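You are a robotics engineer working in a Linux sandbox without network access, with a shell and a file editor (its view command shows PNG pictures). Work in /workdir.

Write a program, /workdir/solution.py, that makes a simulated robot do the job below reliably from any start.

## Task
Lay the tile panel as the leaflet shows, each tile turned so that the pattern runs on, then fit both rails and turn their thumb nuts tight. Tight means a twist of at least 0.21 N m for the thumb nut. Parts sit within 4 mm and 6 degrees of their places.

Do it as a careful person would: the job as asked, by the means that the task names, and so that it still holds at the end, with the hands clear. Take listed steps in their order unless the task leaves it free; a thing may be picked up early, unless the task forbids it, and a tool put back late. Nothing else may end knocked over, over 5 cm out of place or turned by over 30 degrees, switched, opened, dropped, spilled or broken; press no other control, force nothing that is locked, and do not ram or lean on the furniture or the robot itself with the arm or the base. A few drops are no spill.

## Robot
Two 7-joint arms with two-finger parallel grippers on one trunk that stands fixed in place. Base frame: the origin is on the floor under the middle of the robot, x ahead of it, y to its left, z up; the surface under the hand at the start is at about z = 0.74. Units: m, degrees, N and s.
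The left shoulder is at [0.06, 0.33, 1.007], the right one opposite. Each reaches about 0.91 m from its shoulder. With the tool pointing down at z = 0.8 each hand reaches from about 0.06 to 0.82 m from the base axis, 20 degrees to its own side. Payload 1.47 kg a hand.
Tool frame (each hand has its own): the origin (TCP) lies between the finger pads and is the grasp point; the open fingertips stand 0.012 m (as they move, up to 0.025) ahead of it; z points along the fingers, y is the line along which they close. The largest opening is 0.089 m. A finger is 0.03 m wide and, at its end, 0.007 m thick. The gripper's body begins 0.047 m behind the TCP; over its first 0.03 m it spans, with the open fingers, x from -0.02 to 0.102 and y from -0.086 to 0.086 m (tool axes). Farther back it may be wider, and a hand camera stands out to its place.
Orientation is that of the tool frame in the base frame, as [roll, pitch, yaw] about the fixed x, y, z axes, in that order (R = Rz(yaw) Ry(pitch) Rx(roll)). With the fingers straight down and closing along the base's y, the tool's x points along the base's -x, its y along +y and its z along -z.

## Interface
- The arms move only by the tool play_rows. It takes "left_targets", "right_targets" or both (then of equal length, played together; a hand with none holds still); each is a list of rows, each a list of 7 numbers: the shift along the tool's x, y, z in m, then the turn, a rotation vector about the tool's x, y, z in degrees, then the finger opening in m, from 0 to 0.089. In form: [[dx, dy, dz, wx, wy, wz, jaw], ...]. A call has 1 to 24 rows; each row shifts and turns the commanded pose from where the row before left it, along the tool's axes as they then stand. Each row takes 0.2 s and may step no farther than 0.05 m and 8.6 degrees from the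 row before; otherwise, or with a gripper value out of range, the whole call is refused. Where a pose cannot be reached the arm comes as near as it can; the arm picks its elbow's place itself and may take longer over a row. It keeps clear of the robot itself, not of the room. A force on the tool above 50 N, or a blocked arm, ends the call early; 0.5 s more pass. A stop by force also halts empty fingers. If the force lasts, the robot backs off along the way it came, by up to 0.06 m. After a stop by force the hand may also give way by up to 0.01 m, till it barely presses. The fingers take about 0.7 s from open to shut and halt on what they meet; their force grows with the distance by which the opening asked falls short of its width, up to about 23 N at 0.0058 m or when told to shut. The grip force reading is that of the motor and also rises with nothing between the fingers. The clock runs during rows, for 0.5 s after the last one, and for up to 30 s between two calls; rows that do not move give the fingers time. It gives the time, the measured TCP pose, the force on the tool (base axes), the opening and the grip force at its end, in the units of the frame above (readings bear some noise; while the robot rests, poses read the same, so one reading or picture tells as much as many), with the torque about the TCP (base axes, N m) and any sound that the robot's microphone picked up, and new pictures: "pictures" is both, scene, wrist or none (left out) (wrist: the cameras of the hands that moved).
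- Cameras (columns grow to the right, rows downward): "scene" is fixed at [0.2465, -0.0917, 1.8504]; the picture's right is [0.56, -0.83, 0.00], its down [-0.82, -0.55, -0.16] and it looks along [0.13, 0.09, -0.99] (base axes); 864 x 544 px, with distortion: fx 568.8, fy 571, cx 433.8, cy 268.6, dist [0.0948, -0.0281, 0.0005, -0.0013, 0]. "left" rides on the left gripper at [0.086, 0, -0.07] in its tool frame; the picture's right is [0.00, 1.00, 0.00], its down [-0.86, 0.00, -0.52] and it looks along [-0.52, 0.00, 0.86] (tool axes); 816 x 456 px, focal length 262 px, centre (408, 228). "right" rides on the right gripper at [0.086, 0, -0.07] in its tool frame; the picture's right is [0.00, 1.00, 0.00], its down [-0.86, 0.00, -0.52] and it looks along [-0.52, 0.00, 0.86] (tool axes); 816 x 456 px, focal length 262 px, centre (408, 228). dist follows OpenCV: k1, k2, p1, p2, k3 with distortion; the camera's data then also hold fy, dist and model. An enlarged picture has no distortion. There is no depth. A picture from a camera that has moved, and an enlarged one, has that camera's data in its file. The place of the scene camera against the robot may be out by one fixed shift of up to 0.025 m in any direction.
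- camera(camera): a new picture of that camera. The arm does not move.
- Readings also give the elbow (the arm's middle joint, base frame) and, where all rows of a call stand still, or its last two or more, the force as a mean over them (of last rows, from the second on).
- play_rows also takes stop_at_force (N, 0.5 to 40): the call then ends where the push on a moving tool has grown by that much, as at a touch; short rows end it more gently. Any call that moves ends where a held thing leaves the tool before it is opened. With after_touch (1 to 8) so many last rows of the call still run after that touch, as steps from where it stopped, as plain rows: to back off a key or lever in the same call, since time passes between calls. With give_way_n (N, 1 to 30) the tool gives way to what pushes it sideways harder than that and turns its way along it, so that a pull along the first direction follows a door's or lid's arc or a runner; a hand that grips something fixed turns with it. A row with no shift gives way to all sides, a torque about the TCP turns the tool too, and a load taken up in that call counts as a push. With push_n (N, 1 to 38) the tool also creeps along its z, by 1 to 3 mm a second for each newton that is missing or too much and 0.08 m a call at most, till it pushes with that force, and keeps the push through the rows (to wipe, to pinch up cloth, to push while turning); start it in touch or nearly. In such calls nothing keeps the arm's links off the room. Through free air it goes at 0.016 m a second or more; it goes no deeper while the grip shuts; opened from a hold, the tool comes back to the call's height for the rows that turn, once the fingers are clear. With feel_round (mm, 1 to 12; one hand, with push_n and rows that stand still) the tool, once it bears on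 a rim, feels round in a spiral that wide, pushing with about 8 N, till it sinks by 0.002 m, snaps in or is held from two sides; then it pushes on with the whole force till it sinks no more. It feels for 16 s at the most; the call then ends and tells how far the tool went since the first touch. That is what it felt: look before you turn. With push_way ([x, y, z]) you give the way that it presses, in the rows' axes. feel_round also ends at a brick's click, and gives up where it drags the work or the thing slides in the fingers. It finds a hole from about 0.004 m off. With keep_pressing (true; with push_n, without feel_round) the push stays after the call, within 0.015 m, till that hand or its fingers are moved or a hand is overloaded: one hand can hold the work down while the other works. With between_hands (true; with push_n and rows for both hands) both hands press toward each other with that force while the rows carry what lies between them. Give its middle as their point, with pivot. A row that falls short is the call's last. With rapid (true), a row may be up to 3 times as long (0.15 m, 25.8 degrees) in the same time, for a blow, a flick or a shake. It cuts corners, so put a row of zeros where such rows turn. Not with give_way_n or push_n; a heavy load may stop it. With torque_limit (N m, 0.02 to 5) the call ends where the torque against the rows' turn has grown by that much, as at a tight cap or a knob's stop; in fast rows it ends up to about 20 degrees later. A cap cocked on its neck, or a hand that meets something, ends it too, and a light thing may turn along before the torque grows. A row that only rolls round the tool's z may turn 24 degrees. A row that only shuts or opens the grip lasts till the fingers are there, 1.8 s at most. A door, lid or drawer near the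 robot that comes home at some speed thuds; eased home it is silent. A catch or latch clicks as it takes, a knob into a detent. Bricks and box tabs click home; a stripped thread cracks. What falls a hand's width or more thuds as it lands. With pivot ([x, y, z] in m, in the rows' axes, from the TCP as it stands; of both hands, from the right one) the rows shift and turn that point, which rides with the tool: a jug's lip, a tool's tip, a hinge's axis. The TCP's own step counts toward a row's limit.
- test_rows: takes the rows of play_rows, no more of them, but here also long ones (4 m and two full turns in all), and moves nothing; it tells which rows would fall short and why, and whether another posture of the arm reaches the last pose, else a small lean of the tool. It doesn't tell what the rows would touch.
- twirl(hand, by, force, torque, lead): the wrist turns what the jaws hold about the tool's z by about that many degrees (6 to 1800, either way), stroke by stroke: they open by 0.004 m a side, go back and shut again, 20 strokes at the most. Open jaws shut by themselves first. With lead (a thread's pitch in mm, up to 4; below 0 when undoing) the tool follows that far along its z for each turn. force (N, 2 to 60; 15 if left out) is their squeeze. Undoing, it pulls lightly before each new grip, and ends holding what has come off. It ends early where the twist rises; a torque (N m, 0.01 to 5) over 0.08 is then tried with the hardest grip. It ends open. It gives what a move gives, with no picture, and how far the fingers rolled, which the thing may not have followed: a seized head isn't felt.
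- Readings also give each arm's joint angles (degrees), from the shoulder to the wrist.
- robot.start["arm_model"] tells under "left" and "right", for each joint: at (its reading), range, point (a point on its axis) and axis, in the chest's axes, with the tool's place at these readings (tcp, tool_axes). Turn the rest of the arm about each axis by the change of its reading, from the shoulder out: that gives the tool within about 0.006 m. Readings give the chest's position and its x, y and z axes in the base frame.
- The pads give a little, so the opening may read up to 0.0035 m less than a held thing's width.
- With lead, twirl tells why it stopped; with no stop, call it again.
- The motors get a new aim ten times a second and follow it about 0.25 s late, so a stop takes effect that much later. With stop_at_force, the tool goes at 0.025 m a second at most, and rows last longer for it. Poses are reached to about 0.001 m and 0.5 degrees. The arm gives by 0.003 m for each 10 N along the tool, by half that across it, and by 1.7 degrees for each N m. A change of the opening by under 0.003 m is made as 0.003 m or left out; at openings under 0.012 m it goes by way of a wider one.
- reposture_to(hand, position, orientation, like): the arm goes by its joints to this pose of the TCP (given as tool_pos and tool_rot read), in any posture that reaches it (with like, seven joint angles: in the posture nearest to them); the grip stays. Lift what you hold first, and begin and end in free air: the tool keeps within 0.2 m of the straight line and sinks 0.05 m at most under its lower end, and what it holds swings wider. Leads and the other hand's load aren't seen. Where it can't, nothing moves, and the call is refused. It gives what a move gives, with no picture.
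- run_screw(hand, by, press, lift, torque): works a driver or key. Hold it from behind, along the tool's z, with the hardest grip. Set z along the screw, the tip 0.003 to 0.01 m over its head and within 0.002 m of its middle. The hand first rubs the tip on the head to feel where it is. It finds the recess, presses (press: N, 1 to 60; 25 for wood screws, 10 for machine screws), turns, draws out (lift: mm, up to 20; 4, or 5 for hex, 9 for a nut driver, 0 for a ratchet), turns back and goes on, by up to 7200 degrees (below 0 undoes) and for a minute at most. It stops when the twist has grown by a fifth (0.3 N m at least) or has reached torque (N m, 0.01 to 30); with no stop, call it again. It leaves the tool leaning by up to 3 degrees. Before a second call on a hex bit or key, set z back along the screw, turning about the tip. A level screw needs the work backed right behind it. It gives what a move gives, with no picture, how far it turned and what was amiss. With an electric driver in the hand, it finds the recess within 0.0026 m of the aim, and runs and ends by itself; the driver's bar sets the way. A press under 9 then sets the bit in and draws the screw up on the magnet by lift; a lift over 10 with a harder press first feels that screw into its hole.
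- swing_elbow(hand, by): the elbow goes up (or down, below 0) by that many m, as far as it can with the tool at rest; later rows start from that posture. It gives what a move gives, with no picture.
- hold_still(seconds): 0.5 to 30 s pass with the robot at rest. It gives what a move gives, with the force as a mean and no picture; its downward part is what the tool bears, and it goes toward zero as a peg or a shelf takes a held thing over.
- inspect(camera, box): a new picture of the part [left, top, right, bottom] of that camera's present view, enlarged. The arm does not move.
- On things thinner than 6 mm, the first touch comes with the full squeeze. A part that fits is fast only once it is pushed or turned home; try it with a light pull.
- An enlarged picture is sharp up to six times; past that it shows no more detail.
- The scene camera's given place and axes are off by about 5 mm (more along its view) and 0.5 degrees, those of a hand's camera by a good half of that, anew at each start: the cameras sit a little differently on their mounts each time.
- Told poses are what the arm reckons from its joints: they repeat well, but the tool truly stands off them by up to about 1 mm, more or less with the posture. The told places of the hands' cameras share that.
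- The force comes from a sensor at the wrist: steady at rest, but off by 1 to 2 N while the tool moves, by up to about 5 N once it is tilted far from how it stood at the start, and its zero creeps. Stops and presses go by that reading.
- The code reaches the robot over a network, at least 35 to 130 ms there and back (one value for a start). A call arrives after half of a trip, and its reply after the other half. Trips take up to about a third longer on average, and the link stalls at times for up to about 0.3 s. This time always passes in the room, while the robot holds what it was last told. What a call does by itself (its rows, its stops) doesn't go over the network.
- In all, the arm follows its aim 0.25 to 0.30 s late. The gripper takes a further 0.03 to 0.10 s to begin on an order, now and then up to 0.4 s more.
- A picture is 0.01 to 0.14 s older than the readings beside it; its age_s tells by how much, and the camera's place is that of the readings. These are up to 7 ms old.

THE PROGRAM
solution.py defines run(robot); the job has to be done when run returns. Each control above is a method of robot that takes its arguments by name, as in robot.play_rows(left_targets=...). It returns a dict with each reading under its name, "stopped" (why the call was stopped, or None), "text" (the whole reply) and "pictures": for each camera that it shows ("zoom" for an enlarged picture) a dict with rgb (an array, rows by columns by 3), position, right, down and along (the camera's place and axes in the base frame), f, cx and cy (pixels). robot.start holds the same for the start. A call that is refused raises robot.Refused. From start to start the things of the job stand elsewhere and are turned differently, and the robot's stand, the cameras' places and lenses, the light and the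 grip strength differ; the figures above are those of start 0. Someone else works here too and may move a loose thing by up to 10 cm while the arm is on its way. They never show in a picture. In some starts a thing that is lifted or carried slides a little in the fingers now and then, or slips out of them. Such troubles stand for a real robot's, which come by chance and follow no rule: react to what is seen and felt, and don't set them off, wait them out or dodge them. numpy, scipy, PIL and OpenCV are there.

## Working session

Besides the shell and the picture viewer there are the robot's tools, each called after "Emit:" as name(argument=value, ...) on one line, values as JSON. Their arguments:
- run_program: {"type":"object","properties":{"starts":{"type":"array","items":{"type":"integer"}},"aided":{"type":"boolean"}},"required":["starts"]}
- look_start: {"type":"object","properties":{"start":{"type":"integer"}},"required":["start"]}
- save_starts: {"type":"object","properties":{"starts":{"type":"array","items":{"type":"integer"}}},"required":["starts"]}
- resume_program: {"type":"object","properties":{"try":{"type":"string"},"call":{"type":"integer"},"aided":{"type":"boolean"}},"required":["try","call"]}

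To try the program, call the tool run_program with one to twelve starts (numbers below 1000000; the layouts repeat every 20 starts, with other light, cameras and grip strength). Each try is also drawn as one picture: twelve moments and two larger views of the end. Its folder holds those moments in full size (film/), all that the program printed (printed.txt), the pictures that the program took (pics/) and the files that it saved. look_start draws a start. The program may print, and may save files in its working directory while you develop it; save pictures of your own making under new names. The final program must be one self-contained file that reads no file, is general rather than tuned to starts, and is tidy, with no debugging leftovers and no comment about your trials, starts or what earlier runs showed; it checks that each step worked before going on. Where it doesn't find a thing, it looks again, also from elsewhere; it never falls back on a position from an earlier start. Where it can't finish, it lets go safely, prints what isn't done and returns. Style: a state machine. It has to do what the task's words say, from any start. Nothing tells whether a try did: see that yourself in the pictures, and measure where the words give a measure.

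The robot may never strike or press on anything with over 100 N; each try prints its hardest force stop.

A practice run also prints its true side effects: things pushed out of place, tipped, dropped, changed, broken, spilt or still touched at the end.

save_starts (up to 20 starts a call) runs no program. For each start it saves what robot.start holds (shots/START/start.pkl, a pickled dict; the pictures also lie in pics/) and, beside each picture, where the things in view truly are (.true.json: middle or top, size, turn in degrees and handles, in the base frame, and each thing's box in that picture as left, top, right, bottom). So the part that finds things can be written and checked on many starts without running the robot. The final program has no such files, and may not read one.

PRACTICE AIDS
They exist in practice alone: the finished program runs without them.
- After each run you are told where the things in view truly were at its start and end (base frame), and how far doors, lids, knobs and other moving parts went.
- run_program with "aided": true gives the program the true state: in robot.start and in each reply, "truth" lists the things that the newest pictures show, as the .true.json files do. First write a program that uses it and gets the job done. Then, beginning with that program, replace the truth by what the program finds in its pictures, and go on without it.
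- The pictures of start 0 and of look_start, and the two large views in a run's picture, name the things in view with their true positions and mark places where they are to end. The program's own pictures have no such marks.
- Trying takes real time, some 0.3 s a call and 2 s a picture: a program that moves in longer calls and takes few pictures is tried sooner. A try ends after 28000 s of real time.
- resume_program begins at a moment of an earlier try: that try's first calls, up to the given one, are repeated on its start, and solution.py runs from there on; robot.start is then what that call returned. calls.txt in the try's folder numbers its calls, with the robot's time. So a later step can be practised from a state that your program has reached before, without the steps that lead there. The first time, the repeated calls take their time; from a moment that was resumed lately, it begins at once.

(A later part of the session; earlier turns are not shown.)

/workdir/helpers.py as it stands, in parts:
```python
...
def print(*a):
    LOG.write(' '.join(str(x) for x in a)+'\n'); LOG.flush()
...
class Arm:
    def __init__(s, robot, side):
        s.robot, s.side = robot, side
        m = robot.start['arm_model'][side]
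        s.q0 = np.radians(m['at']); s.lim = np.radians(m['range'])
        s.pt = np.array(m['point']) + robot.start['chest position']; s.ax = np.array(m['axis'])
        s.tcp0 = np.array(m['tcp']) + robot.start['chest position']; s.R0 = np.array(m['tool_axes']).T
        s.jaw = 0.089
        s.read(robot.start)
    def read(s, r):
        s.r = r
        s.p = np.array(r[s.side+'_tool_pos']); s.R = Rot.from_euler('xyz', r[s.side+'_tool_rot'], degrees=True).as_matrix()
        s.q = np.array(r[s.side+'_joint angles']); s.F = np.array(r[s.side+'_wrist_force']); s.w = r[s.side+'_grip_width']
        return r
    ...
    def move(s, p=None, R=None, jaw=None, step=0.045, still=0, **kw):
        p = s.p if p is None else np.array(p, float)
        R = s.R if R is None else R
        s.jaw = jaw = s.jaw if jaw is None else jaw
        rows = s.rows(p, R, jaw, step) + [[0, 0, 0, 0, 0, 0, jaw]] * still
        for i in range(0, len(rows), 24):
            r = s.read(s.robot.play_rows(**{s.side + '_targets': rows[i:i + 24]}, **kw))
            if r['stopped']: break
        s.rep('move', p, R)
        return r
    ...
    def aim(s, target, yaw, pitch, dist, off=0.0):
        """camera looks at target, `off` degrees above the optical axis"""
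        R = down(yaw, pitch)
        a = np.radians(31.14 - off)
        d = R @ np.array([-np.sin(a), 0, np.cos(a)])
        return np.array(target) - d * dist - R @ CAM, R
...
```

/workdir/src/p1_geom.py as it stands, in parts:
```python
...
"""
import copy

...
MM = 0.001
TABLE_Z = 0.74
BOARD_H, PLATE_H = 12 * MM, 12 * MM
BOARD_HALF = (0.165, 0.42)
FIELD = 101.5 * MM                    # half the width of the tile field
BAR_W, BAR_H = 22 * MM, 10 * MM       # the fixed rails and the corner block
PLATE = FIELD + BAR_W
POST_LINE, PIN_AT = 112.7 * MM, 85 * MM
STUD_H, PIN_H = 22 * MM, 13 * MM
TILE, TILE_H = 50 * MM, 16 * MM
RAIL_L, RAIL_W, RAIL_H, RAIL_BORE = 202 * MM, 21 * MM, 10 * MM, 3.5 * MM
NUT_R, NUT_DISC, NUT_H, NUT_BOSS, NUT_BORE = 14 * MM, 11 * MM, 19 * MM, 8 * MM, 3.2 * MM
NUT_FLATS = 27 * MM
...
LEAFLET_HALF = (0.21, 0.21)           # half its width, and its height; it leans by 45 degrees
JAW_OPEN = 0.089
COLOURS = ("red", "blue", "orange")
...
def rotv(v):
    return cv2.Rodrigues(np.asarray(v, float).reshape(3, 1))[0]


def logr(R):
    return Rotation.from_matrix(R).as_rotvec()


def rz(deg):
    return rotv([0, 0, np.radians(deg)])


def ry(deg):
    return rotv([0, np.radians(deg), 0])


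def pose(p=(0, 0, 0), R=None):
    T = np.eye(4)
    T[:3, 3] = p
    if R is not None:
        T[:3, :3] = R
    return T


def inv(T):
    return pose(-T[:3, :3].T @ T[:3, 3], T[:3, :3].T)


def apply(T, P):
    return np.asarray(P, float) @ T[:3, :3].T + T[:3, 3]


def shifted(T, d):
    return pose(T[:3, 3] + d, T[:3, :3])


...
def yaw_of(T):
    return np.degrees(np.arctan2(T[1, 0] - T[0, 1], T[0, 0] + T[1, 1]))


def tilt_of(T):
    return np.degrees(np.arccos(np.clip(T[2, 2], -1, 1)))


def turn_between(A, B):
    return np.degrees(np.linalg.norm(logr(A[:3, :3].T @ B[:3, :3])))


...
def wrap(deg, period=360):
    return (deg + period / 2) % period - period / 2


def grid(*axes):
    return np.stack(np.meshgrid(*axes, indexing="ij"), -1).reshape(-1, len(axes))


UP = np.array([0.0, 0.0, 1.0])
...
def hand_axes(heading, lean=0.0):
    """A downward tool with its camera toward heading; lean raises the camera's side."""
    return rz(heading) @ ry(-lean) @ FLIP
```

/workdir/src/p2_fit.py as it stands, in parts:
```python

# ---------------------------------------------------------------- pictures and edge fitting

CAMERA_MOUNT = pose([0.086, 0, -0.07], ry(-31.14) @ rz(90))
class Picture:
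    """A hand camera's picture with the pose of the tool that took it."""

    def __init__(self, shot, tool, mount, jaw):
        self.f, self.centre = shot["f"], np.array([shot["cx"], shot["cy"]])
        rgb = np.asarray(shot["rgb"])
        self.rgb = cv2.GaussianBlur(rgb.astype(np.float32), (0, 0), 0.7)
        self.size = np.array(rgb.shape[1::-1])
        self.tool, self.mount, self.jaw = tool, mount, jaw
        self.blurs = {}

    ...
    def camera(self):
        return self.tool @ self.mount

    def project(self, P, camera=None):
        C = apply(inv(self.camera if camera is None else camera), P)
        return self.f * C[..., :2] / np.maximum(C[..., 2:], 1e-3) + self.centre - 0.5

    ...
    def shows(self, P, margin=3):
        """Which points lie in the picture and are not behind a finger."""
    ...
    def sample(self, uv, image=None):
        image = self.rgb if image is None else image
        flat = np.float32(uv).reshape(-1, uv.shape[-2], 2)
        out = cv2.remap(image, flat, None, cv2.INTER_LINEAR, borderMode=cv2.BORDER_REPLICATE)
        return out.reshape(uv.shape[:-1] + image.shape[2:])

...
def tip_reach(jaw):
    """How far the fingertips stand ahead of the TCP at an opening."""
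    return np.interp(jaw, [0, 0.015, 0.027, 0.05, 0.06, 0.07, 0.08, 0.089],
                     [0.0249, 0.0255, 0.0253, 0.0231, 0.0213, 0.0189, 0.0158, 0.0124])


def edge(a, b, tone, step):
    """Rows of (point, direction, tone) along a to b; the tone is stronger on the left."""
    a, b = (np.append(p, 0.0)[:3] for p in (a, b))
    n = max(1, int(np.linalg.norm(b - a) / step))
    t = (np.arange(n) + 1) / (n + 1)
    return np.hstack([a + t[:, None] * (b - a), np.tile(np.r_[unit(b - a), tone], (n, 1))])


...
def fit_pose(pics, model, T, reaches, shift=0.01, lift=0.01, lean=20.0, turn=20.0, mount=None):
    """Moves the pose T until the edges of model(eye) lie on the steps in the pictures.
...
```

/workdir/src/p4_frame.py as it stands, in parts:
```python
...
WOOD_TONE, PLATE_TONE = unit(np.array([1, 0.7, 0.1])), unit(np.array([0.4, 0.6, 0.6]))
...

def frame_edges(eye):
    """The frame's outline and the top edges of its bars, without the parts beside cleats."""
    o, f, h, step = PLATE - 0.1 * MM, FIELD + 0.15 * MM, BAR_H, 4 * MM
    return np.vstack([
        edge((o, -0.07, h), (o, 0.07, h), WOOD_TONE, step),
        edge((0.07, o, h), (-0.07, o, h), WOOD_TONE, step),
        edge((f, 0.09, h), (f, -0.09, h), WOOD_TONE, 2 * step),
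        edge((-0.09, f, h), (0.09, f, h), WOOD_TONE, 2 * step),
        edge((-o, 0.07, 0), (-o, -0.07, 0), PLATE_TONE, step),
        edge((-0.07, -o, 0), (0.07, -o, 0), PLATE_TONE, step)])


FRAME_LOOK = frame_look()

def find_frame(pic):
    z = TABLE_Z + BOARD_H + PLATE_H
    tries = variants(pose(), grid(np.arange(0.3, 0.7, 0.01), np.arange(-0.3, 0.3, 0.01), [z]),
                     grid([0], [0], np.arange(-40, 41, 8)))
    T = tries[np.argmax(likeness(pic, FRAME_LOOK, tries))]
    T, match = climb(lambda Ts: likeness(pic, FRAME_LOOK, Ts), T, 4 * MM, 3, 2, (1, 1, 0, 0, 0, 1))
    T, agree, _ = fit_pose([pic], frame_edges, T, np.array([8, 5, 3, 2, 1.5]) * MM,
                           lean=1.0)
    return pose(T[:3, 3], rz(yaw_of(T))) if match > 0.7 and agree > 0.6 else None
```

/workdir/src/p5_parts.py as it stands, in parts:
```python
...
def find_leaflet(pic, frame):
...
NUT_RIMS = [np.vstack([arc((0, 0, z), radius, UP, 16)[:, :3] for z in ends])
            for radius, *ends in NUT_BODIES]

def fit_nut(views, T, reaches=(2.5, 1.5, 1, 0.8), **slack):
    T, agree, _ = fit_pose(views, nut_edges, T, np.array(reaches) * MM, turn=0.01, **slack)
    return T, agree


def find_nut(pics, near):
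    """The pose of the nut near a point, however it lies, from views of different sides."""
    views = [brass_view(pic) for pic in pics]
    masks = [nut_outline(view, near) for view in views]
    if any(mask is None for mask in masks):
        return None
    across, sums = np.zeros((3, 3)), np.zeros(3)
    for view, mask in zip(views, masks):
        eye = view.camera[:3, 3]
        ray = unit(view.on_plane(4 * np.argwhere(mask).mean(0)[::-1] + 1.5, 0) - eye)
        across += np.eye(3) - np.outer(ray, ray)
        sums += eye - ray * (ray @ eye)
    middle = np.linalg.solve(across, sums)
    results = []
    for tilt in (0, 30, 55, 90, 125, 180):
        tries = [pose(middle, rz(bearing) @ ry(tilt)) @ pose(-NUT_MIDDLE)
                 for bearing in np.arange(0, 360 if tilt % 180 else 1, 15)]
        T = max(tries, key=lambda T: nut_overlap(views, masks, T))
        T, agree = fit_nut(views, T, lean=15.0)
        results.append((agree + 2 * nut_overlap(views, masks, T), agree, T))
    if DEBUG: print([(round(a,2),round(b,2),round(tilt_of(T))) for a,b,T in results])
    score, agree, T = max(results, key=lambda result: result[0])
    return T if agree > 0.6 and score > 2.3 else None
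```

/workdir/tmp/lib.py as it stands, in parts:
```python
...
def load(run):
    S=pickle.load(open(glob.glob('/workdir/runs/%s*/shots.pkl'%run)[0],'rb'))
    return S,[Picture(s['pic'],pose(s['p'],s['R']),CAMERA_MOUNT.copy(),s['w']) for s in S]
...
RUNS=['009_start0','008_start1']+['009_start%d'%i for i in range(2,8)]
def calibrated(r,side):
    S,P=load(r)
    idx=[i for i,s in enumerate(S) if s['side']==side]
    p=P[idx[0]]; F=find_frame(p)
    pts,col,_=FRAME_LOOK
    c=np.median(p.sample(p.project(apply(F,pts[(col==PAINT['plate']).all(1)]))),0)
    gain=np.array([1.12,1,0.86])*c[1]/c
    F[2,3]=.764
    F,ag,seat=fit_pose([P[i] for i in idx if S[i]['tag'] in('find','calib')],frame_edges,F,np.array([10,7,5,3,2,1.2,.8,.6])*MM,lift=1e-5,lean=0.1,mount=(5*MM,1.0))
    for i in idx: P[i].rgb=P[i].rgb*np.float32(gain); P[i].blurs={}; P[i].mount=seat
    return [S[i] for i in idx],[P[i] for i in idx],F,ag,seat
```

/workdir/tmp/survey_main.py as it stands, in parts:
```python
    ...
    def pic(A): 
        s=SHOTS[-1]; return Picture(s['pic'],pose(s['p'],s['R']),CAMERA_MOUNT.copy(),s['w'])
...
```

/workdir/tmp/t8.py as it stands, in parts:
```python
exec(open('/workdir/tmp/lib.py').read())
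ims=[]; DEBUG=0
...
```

```bash
cd /workdir && python - <<'E'
p='/workdir/src/p5_parts.py'; s=open(p).read()
s=s.replace("    if DEBUG: print([(round(a,2),round(b,2),round(tilt_of(T))) for a,b,T in results])\n","")
s=s.replace("reaches=(2.5, 1.5, 1, 0.8), **slack","reaches=(3, 2, 1.5, 1.4), **slack")
open(p,'w').write(s)
p='/workdir/src/p4_frame.py'; s=open(p).read()
i=s.index("def frame_edges"); j=s.index("FRAME_LOOK =")
s=s[:i]+'''def frame_edges():
    """The outer edges of the fixed bars, their inner edges and the plate's two open edges."""
    o, f, h, step = PLATE - 0.1 * MM, FIELD + 0.15 * MM, BAR_H, 4 * MM
    return (np.vstack([edge((o, -0.07, h), (o, 0.07, h), WOOD_TONE, step),
                       edge((0.07, o, h), (-0.07, o, h), WOOD_TONE, step)]),
            np.vstack([edge((f, 0.09, h), (f, -0.09, h), WOOD_TONE, 2 * step),
                       edge((-0.09, f, h), (0.09, f, h), WOOD_TONE, 2 * step)]),
            np.vstack([edge((-o, 0.07, 0), (-o, -0.07, 0), PLATE_TONE, step),
                       edge((-0.07, -o, 0), (0.07, -o, 0), PLATE_TONE, step)]))


BAR_EDGES, FIELD_EDGES, PLATE_EDGES = frame_edges()
FRAME_EDGES = np.vstack([BAR_EDGES, FIELD_EDGES, PLATE_EDGES])
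'''+s[j:]
s=s.replace("fit_pose([pic], frame_edges, T, np.array([8, 5, 3, 2, 1.5]) * MM,\n                           lean=1.0)","fit_pose([pic], lambda eye: FRAME_EDGES, T, np.array([8, 5, 3, 2, 1.5]) * MM,\n                           lean=1.0)")
s+='''

def white_balance(pic, frame):
    """Gains for red, green and blue that give the bare plate its usual hue."""
    points = apply(frame, grid(*[np.linspace(-0.08, 0.08, 9)] * 2, [0]))
    seen = np.median(pic.sample(pic.project(points[pic.shows(points)])), 0)
    return np.float32(np.array([1.12, 1, 0.86]) * seen[1] / seen)
'''
open(p,'w').write(s)
p='/workdir/src/p2_fit.py'; s=open(p).read()
s=s.replace("def __init__(self, shot, tool, mount, jaw):","def __init__(self, shot, tool, mount, jaw, gain=1.0):")
s=s.replace("(0, 0), 0.7)\n","(0, 0), 0.7) * gain\n")
open(p,'w').write(s)
p='/workdir/tmp/lib.py'; s=open(p).read()
s=s.replace("],frame_edges,F,","],lambda eye:FRAME_EDGES,F,")
open(p,'w').write(s)
E
cat > src/p6_arm.py <<'E'


# ---------------------------------------------------------------- the arms

WIDE_BOX = [130, 0, 686, 310]         # the part of a hand camera's view that is free of fingers
TRAVEL_Z = TABLE_Z + 0.16
TOUCH = 4.0                           # N


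class Setback(Exception):
    """A step did not work out; the job lets go safely, looks again and goes on."""


def path(A, B, spin=None, step=0.04):
    """Poses on the straight way from A to B; spin is the turn about the vertical to take."""
    spin = 0.0 if spin is None else spin
    rest = logr(A[:3, :3].T @ rz(-spin) @ B[:3, :3])
    shift = B[:3, 3] - A[:3, 3]
    n = int(np.ceil(max(np.linalg.norm(shift) / step, 1e-6,
                        (abs(spin) + np.degrees(np.linalg.norm(rest))) / 8)))
    return [pose(A[:3, 3] + t * shift, rz(t * spin) @ A[:3, :3] @ rotv(t * rest))
            for t in np.arange(1, n + 1) / n]


def backed(T, distance):
    """A tool pose drawn back along its fingers."""
    return shifted(T, -distance * T[:3, 2])


def raised(T, z):
    return shifted(T, max(0.0, z - T[2, 3]) * UP)


def view_pose(target, heading, lean, distance, above=15.0):
    """The tool pose that shows target so many degrees above the middle of the picture."""
    R = hand_axes(heading, lean)
    sight = R @ ry(above) @ CAMERA_MOUNT[:3, 2]
    return pose(np.asarray(target) - distance * sight - R @ CAMERA_MOUNT[:3, 3], R)


class Arm:
    """One arm with its gripper and its camera."""

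    def __init__(self, robot, side):
        self.robot, self.side, self.sign = robot, side, 1 if side == "left" else -1
        model = robot.start["arm_model"][side]
        chest = pose(robot.start["chest position"], np.array(robot.start["chest axes"]).T)
        self.zero, self.limits = np.radians(model["at"]), np.radians(model["range"])
        self.points = apply(chest, model["point"])
        self.axes = np.array(model["axis"]) @ chest[:3, :3].T
        self.home = chest @ pose(model["tcp"], np.array(model["tool_axes"]).T)
        self.mount, self.gain, self.frame = CAMERA_MOUNT, 1.0, None
        self.jaw, self.parked = JAW_OPEN, False
        self.read(robot.start)
        self.aim = self.tool

    def read(self, reply):
        turn = Rotation.from_euler("xyz", reply[self.side + "_tool_rot"], degrees=True)
        self.tool = pose(reply[self.side + "_tool_pos"], turn.as_matrix())
        self.joints = np.radians(reply[self.side + "_joint angles"])
        self.force = np.array(reply[self.side + "_wrist_force"])
        self.width = reply[self.side + "_grip_width"]
        self.stopped, self.text = reply.get("stopped"), reply.get("text", "")

    def forward(self, q):
        """The tool's pose and the Jacobian at the joint angles q (radians)."""
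        T, axes, points = np.eye(4), [], []
        for axis, point, angle in zip(self.axes, self.points, q - self.zero):
            axes.append(T[:3, :3] @ axis)
            points.append(apply(T, point))
            R = rotv(axis * angle)
            T = T @ pose(point - R @ point, R)
        T = T @ self.home
        return T, np.vstack([np.cross(axes, T[:3, 3] - np.array(points)).T, np.array(axes).T])

    def posture(self, T):
        """Joint angles with the elbow up that reach T well inside their limits, or None."""
        out = T[:3, 3] - self.points[0]
        q = np.array([np.arctan2(out[1], out[0]) * self.axes[0][2], 0.2, 0, 1.5, 0, 1.3, 0])
        at, J = self.forward(q)
        x = at[:3, :3].T @ T[:3, 0]
        q[6] = np.arctan2(x[1], x[0]) * np.sign(J[3:, 6] @ at[:3, 2])
        for _ in range(40):
            at, J = self.forward(q)
            error = np.r_[T[:3, 3] - at[:3, 3], 0.3 * logr(T[:3, :3] @ at[:3, :3].T), -0.02 * q[2]]
            J = np.vstack([J[:3], 0.3 * J[3:], 0.02 * np.eye(7)[2]])
            step = np.linalg.solve(J.T @ J + 1e-4 * np.eye(7), J.T @ error)
            q += step * min(1, 0.4 / max(1e-9, np.abs(step).max()))
            q[6] = wrap(q[6], 2 * np.pi)
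            q[:6] = np.clip(q[:6], self.limits[:6, 0] + 0.06, self.limits[:6, 1] - 0.06)
            if np.abs(step).max() < 2e-3:
                break
        inside = self.limits[6, 0] + 0.15 < q[6] < self.limits[6, 1] - 0.15
        return q if inside and q[3] > 0.4 and np.linalg.norm(error[:6]) < MM else None

    def reaches(self, *poses):
        return all(self.posture(T) is not None for T in poses)

    def spin_to(self, T):
        """The turn about the vertical that leads to T without passing the wrist's end stop."""
        q = self.posture(T)
        if q is None:
            raise Setback(f"the {self.side} arm can't reach that pose")
        by_joints = np.degrees(self.forward(self.joints)[1][5] @ (q - self.joints))
        return by_joints + wrap(yaw_of(T @ inv(self.aim)) - by_joints)

    def play(self, poses, **options):
        """Plays the poses as rows; tells whether they ran to their end."""
        self.parked = False
        for first in range(0, len(poses), 24):
            part = [self.aim] + poses[first:first + 24]
            rows = [[*map(float, D[:3, 3]), *map(float, np.degrees(logr(D[:3, :3]))), self.jaw]
                    for D in (inv(A) @ B for A, B in zip(part, part[1:]))]
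            self.read(self.robot.play_rows(**{self.side + "_targets": rows}, **options))
            self.aim = part[-1]
            if self.stopped or "push_n" in options:
                self.aim = pose(self.tool[:3, 3], part[0][:3, :3])
                if turn_between(self.aim, self.tool) > 1.5:
                    self.aim = self.tool
            if self.stopped:
                return False
        return True

    def arrived(self):
        off, turned = self.tool[:3, 3] - self.aim[:3, 3], turn_between(self.tool, self.aim)
        if np.linalg.norm(off) > 1.2 * MM or turned > 0.6:
            self.aim = self.tool
        if self.stopped or np.linalg.norm(off) > 6 * MM or turned > 4:
            raise Setback(f"the {self.side} arm did not arrive: {self.stopped or 'it fell short'}")

    def move(self, *targets, jaw=None, spin=None, step=0.04):
        """Goes through free air by way of the targets, and comes to rest."""
        self.jaw = self.jaw if jaw is None else float(jaw)
        poses = [self.aim]
        for T in targets:
            poses += path(poses[-1], T, spin, step) + [T]
        self.play(poses[1:])
        self.arrived()

    def feel(self, T, force=TOUCH, step=4 * MM):
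        """Goes slowly toward T; tells whether something stopped the hand on the way."""
        return not self.play(path(self.aim, T, step=step), stop_at_force=force)

    def grip(self, jaw):
        self.jaw = float(jaw)
        self.play([self.aim, self.aim])

    def holds(self, width):
        return self.jaw == 0 and width - 5 * MM < self.width < width + 3 * MM

    def travel(self, T, jaw=None):
        """Goes to T by way of a height that clears everything on the table."""
        high = raised(T, TRAVEL_Z)
        q = self.posture(high)
        if q is None:
            raise Setback(f"the {self.side} arm can't reach that pose")
        if self.aim[2, 3] < TRAVEL_Z - 5 * MM:
            self.move(raised(self.aim, TRAVEL_Z))
        self.read(self.robot.reposture_to(
            hand=self.side, position=high[:3, 3].tolist(), like=np.degrees(q).tolist(),
            orientation=Rotation.from_matrix(T[:3, :3]).as_euler("xyz", degrees=True).tolist()))
        self.aim = high
        self.move(T, jaw=jaw)

    def park(self):
        if not self.parked:
            self.travel(pose([0.3, 0.55 * self.sign, TABLE_Z + 0.3], hand_axes(0)), JAW_OPEN)
            self.parked = True

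    def picture(self, box=None):
        if box is None:
            shot = self.robot.camera(camera=self.side)["pictures"][self.side]
        else:
            shot = self.robot.inspect(camera=self.side, box=box)["pictures"]["zoom"]
        return Picture(shot, self.tool, self.mount, self.width, self.gain)

    def close_up(self, points, margin):
        """An enlarged picture of the points, with a margin (metres) round them."""
        view = self.robot.start["pictures"][self.side]
        size = np.array(np.shape(view["rgb"])[1::-1])
        seen = apply(inv(self.tool @ self.mount), np.atleast_2d(points))
        uv = view["f"] * seen[:, :2] / seen[:, 2:] + [view["cx"], view["cy"]]
        spare = view["f"] * margin / seen[:, 2:]
        low, high = (uv - spare).min(0), (uv + spare).max(0)
        half = size * np.clip(((high - low) / size).max(), 1 / 6, 1) / 2
        middle = np.clip((low + high) / 2, half, size - half)
        return self.picture([int(v) for v in np.r_[middle - half, middle + half]])
E
cat > src/p7_room.py <<'E'


# ---------------------------------------------------------------- places and free room

@dataclass(eq=False)
class Part:
    """A loose part: a tile of some colour, a rail or a nut."""
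    kind: str
    pose: np.ndarray
    examined: bool = False            # a nut's pose is known only after a close look


@dataclass(eq=False)
class Place:
    """Where a part belongs, in the panel's frame, and where one was last seen there."""
    name: str
    kind: str
    pose: np.ndarray
    gaps: tuple = ()                  # the axes along which a tile can be laid short and pushed
    seen: np.ndarray = None
    done: bool = False
    tries: int = 0
    pushes: int = 0


SIZES = {**{c: (TILE, TILE, TILE_H) for c in COLOURS}, "rail": (RAIL_L, RAIL_W, RAIL_H),
         "nut": (NUT_FLATS, NUT_FLATS, NUT_H)}


def panel_places():
    """The leaflet's steps in their order: the rows from far to near, the rails, the nuts."""
    places, at = [], FIELD - TILE / 2 - 0.3 * MM - (TILE + 0.35 * MM) * np.arange(4)
    for row, col in itertools.product(range(4), repeat=2):
        rim = np.array([row in (0, 3), col in (0, 3)])
        colour = COLOURS[2 - rim.sum()]
        x, y = np.sign([at[row], at[col]]) * (rim if colour == "blue" else 1)
        yaw = np.degrees(np.arctan2(y, x)) - (0 if colour == "blue" else 45)
        gaps = [axis for axis, (own, other) in enumerate([(row, col), (col, row)])
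                if own < 3 or other == 3]
        places.append(Place(f"the {colour} tile in row {row + 1}, column {col + 1}", colour,
                            pose([at[row], at[col], TILE_H], rz(yaw)), tuple(gaps)))
    for kind, z in (("rail", RAIL_H), ("nut", RAIL_H + NUT_H)):
        places.append(Place(f"the right {kind}", kind, pose([0, -POST_LINE, z])))
        places.append(Place(f"the near {kind}", kind, pose([-POST_LINE, 0, z], rz(90))))
    return places


def block(T, low, high):
    """An obstacle: the box from low to high in the frame T."""
    low, high = np.array(low, float), np.array(high, float)
    return inv(T @ pose((low + high) / 2)), np.abs(high - low) / 2


def part_block(kind, T):
    x, y, z = SIZES[kind]
    return block(T, (-x / 2, -y / 2, -z), (x / 2, y / 2, 0))


def fixed_blocks(frame, leaflet):
    """The table, the board, the frame with its cleats and posts, and the leaflet."""
    x, y = BOARD_HALF
    r, cleat = 3 * MM, PLATE + 11 * MM
    boxes = [((-2, -2, -1), (2, 2, -PLATE_H - BOARD_H)), ((-x, -y, -0.1), (x, y, -PLATE_H)),
             ((-PLATE, -PLATE, -0.1), (PLATE, PLATE, 0)),
             ((-PLATE, -PLATE, -0.1), (-FIELD, -FIELD, BAR_H))]
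    pairs = [((FIELD, -PLATE, -0.1), (PLATE, PLATE, BAR_H)),
             ((-POST_LINE - r, -r, -0.1), (-POST_LINE + r, r, STUD_H)),
             ((-POST_LINE - r, PIN_AT - r, -0.1), (-POST_LINE + r, PIN_AT + r, PIN_H))]
    pairs += [((-cleat, k * 0.083, -0.1), (cleat, k * 0.121, -2 * MM)) for k in (-1, 1)]
    boxes += pairs + [[(b, a, z) for a, b, z in box] for box in pairs]
    blocks = [block(frame, *box) for box in boxes]
    if leaflet is not None:
        w, h = LEAFLET_HALF
        blocks.append(block(leaflet @ pose(R=ry(-45)), (0, -w - 0.01, -0.16),
                            (h * np.sqrt(2) + 0.01, w + 0.01, 0.008)))
    return blocks


def hand_points(jaw):
    """Points on the fingers and on the gripper's body, in the tool's frame."""
    across, tip = np.linspace(-0.015, 0.015, 9), tip_reach(jaw)
    half = np.vstack([
        grid(across, jaw / 2 + np.array([0, 3.5, 7]) * MM, tip - np.array([0, 5, 10, 15]) * MM),
        grid(across[::2], jaw / 2 + np.array([0, 15]) * MM, tip - np.array([20, 30, 40]) * MM),
        grid([-0.02, 0, 0.02], [jaw / 2 + 0.025], [tip - 0.045]),
        grid([-0.02, 0.02], np.linspace(0, jaw / 2 + 0.042, 5), [-0.047, -0.077]),
        grid([0.06, 0.08, 0.102], [0, 0.025, 0.05], [-0.047, -0.077]),
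        grid([-0.045, 0.045], [0, 0.025, 0.05], [-0.077, -0.12, -0.16, -0.2, -0.25])])
    return np.vstack([half, half * [1, -1, 1]])


def part_points(kind):
    x, y, z = SIZES[kind]
    if kind == "nut":
        return np.vstack(NUT_RIMS)
    return grid(np.linspace(-x / 2, x / 2, int(x / 0.008)), np.linspace(-y / 2, y / 2, 5), [-z, 0])


def clearance(points, blocks):
    """The least distance from the points to the blocks; negative inside one."""
    frames, halves = (np.array(column) for column in zip(*blocks))
    out = np.abs(points @ frames[:, :3, :3].transpose(0, 2, 1) + frames[:, None, :3, 3])
    out -= halves[:, None]
    return np.min(np.linalg.norm(np.maximum(out, 0), axis=-1) + np.minimum(out.max(-1), 0))


def top_grip(kind, turn, depth):
    """The tool's pose in a part's frame, with the fingertips depth below its top face."""
    return pose((tip_reach(SIZES[kind][1]) - depth) * UP, hand_axes(turn))
E
sed -i 's/^import copy$/import copy\nimport itertools\nfrom dataclasses import dataclass/' src/p1_geom.py
sed -i "s/p\[1-6\]/p[1-7]/" tmp/lib.py
cat > tmp/t9.py <<'E'
exec(open('/workdir/tmp/lib.py').read())
class R: start=pickle.load(open('shots/0/start.pkl','rb'))
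A=Arm(R,'left'); print(np.degrees(A.limits), R.start['pictures']['left'].keys())
t=time.time(); print(np.degrees(A.posture(pose([.5,.1,.8],hand_axes(20))))); print(time.time()-t)
for p in panel_places(): print(p.name, p.pose[:3,3]*1e3, round(yaw_of(p.pose)), p.gaps)
print(view_pose([.5,0,.76],0,16,.42)[:3,3])
for r in RUNS:
    S,P,F,ag,seat=calibrated(r,'left')
    i=[i for i,s in enumerate(S) if s['tag']=='leaflet'][0]
    t=time.time(); L=find_leaflet(P[i],F); print(r,None if L is None else (L[:3,3]-F[:3,3],yaw_of(L)),time.time()-t)
E
python tmp/t9.py
```

```text
[[-175.  175.]
 [-116.  118.]
 [-175.  175.]
 [  -3.  181.]
 [-175.  175.]
 [ -95.  178.]
 [-175.  175.]] dict_keys(['position', 'right', 'down', 'along', 'f', 'cx', 'cy', 'age_s', 'rgb'])
[ 27.6   19.31   0.   122.1    0.    38.59  47.6 ]
0.0021584033966064453
the red tile in row 1, column 1 [76.2 76.2 16. ] 0 (0, 1)
the blue tile in row 1, column 2 [76.2  25.85 16.  ] 0 (0, 1)
the blue tile in row 1, column 3 [ 76.2 -24.5  16. ] 0 (0, 1)
the red tile in row 1, column 4 [ 76.2  -74.85  16.  ] -90 (0,)
the blue tile in row 2, column 1 [25.85 76.2  16.  ] 90 (0, 1)
the orange tile in row 2, column 2 [25.85 25.85 16.  ] 0 (0, 1)
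the orange tile in row 2, column 3 [ 25.85 -24.5   16.  ] -90 (0, 1)
the blue tile in row 2, column 4 [ 25.85 -74.85  16.  ] -90 (0,)
the blue tile in row 3, column 1 [-24.5  76.2  16. ] 90 (0, 1)
the orange tile in row 3, column 2 [-24.5   25.85  16.  ] 90 (0, 1)
the orange tile in row 3, column 3 [-24.5 -24.5  16. ] -180 (0, 1)
the blue tile in row 3, column 4 [-24.5  -74.85  16.  ] -90 (0,)
the red tile in row 4, column 1 [-74.85  76.2   16.  ] 90 (1,)
the blue tile in row 4, column 2 [-74.85  25.85  16.  ] 180 (1,)
the blue tile in row 4, column 3 [-74.85 -24.5   16.  ] -180 (1,)
the red tile in row 4, column 4 [-74.85 -74.85  16.  ] -180 (0, 1)
the right rail [   0.  -112.7   10. ] 0 ()
the near rail [-112.7    0.    10. ] 90 ()
the right nut [   0.  -112.7   29. ] 0 ()
the near nut [-112.7    0.    29. ] 90 ()
[0.44 0.   1.09]
009_start0 None 0.17132115364074707
008_start1 None 0.20055747032165527
009_start2 None 0.21715450286865234
009_start3 None 0.19293451309204102
009_start4 None 0.17692327499389648
009_start5 None 0.21307969093322754
009_start6 None 0.1789252758026123
009_start7 None 0.18325304985046387
```

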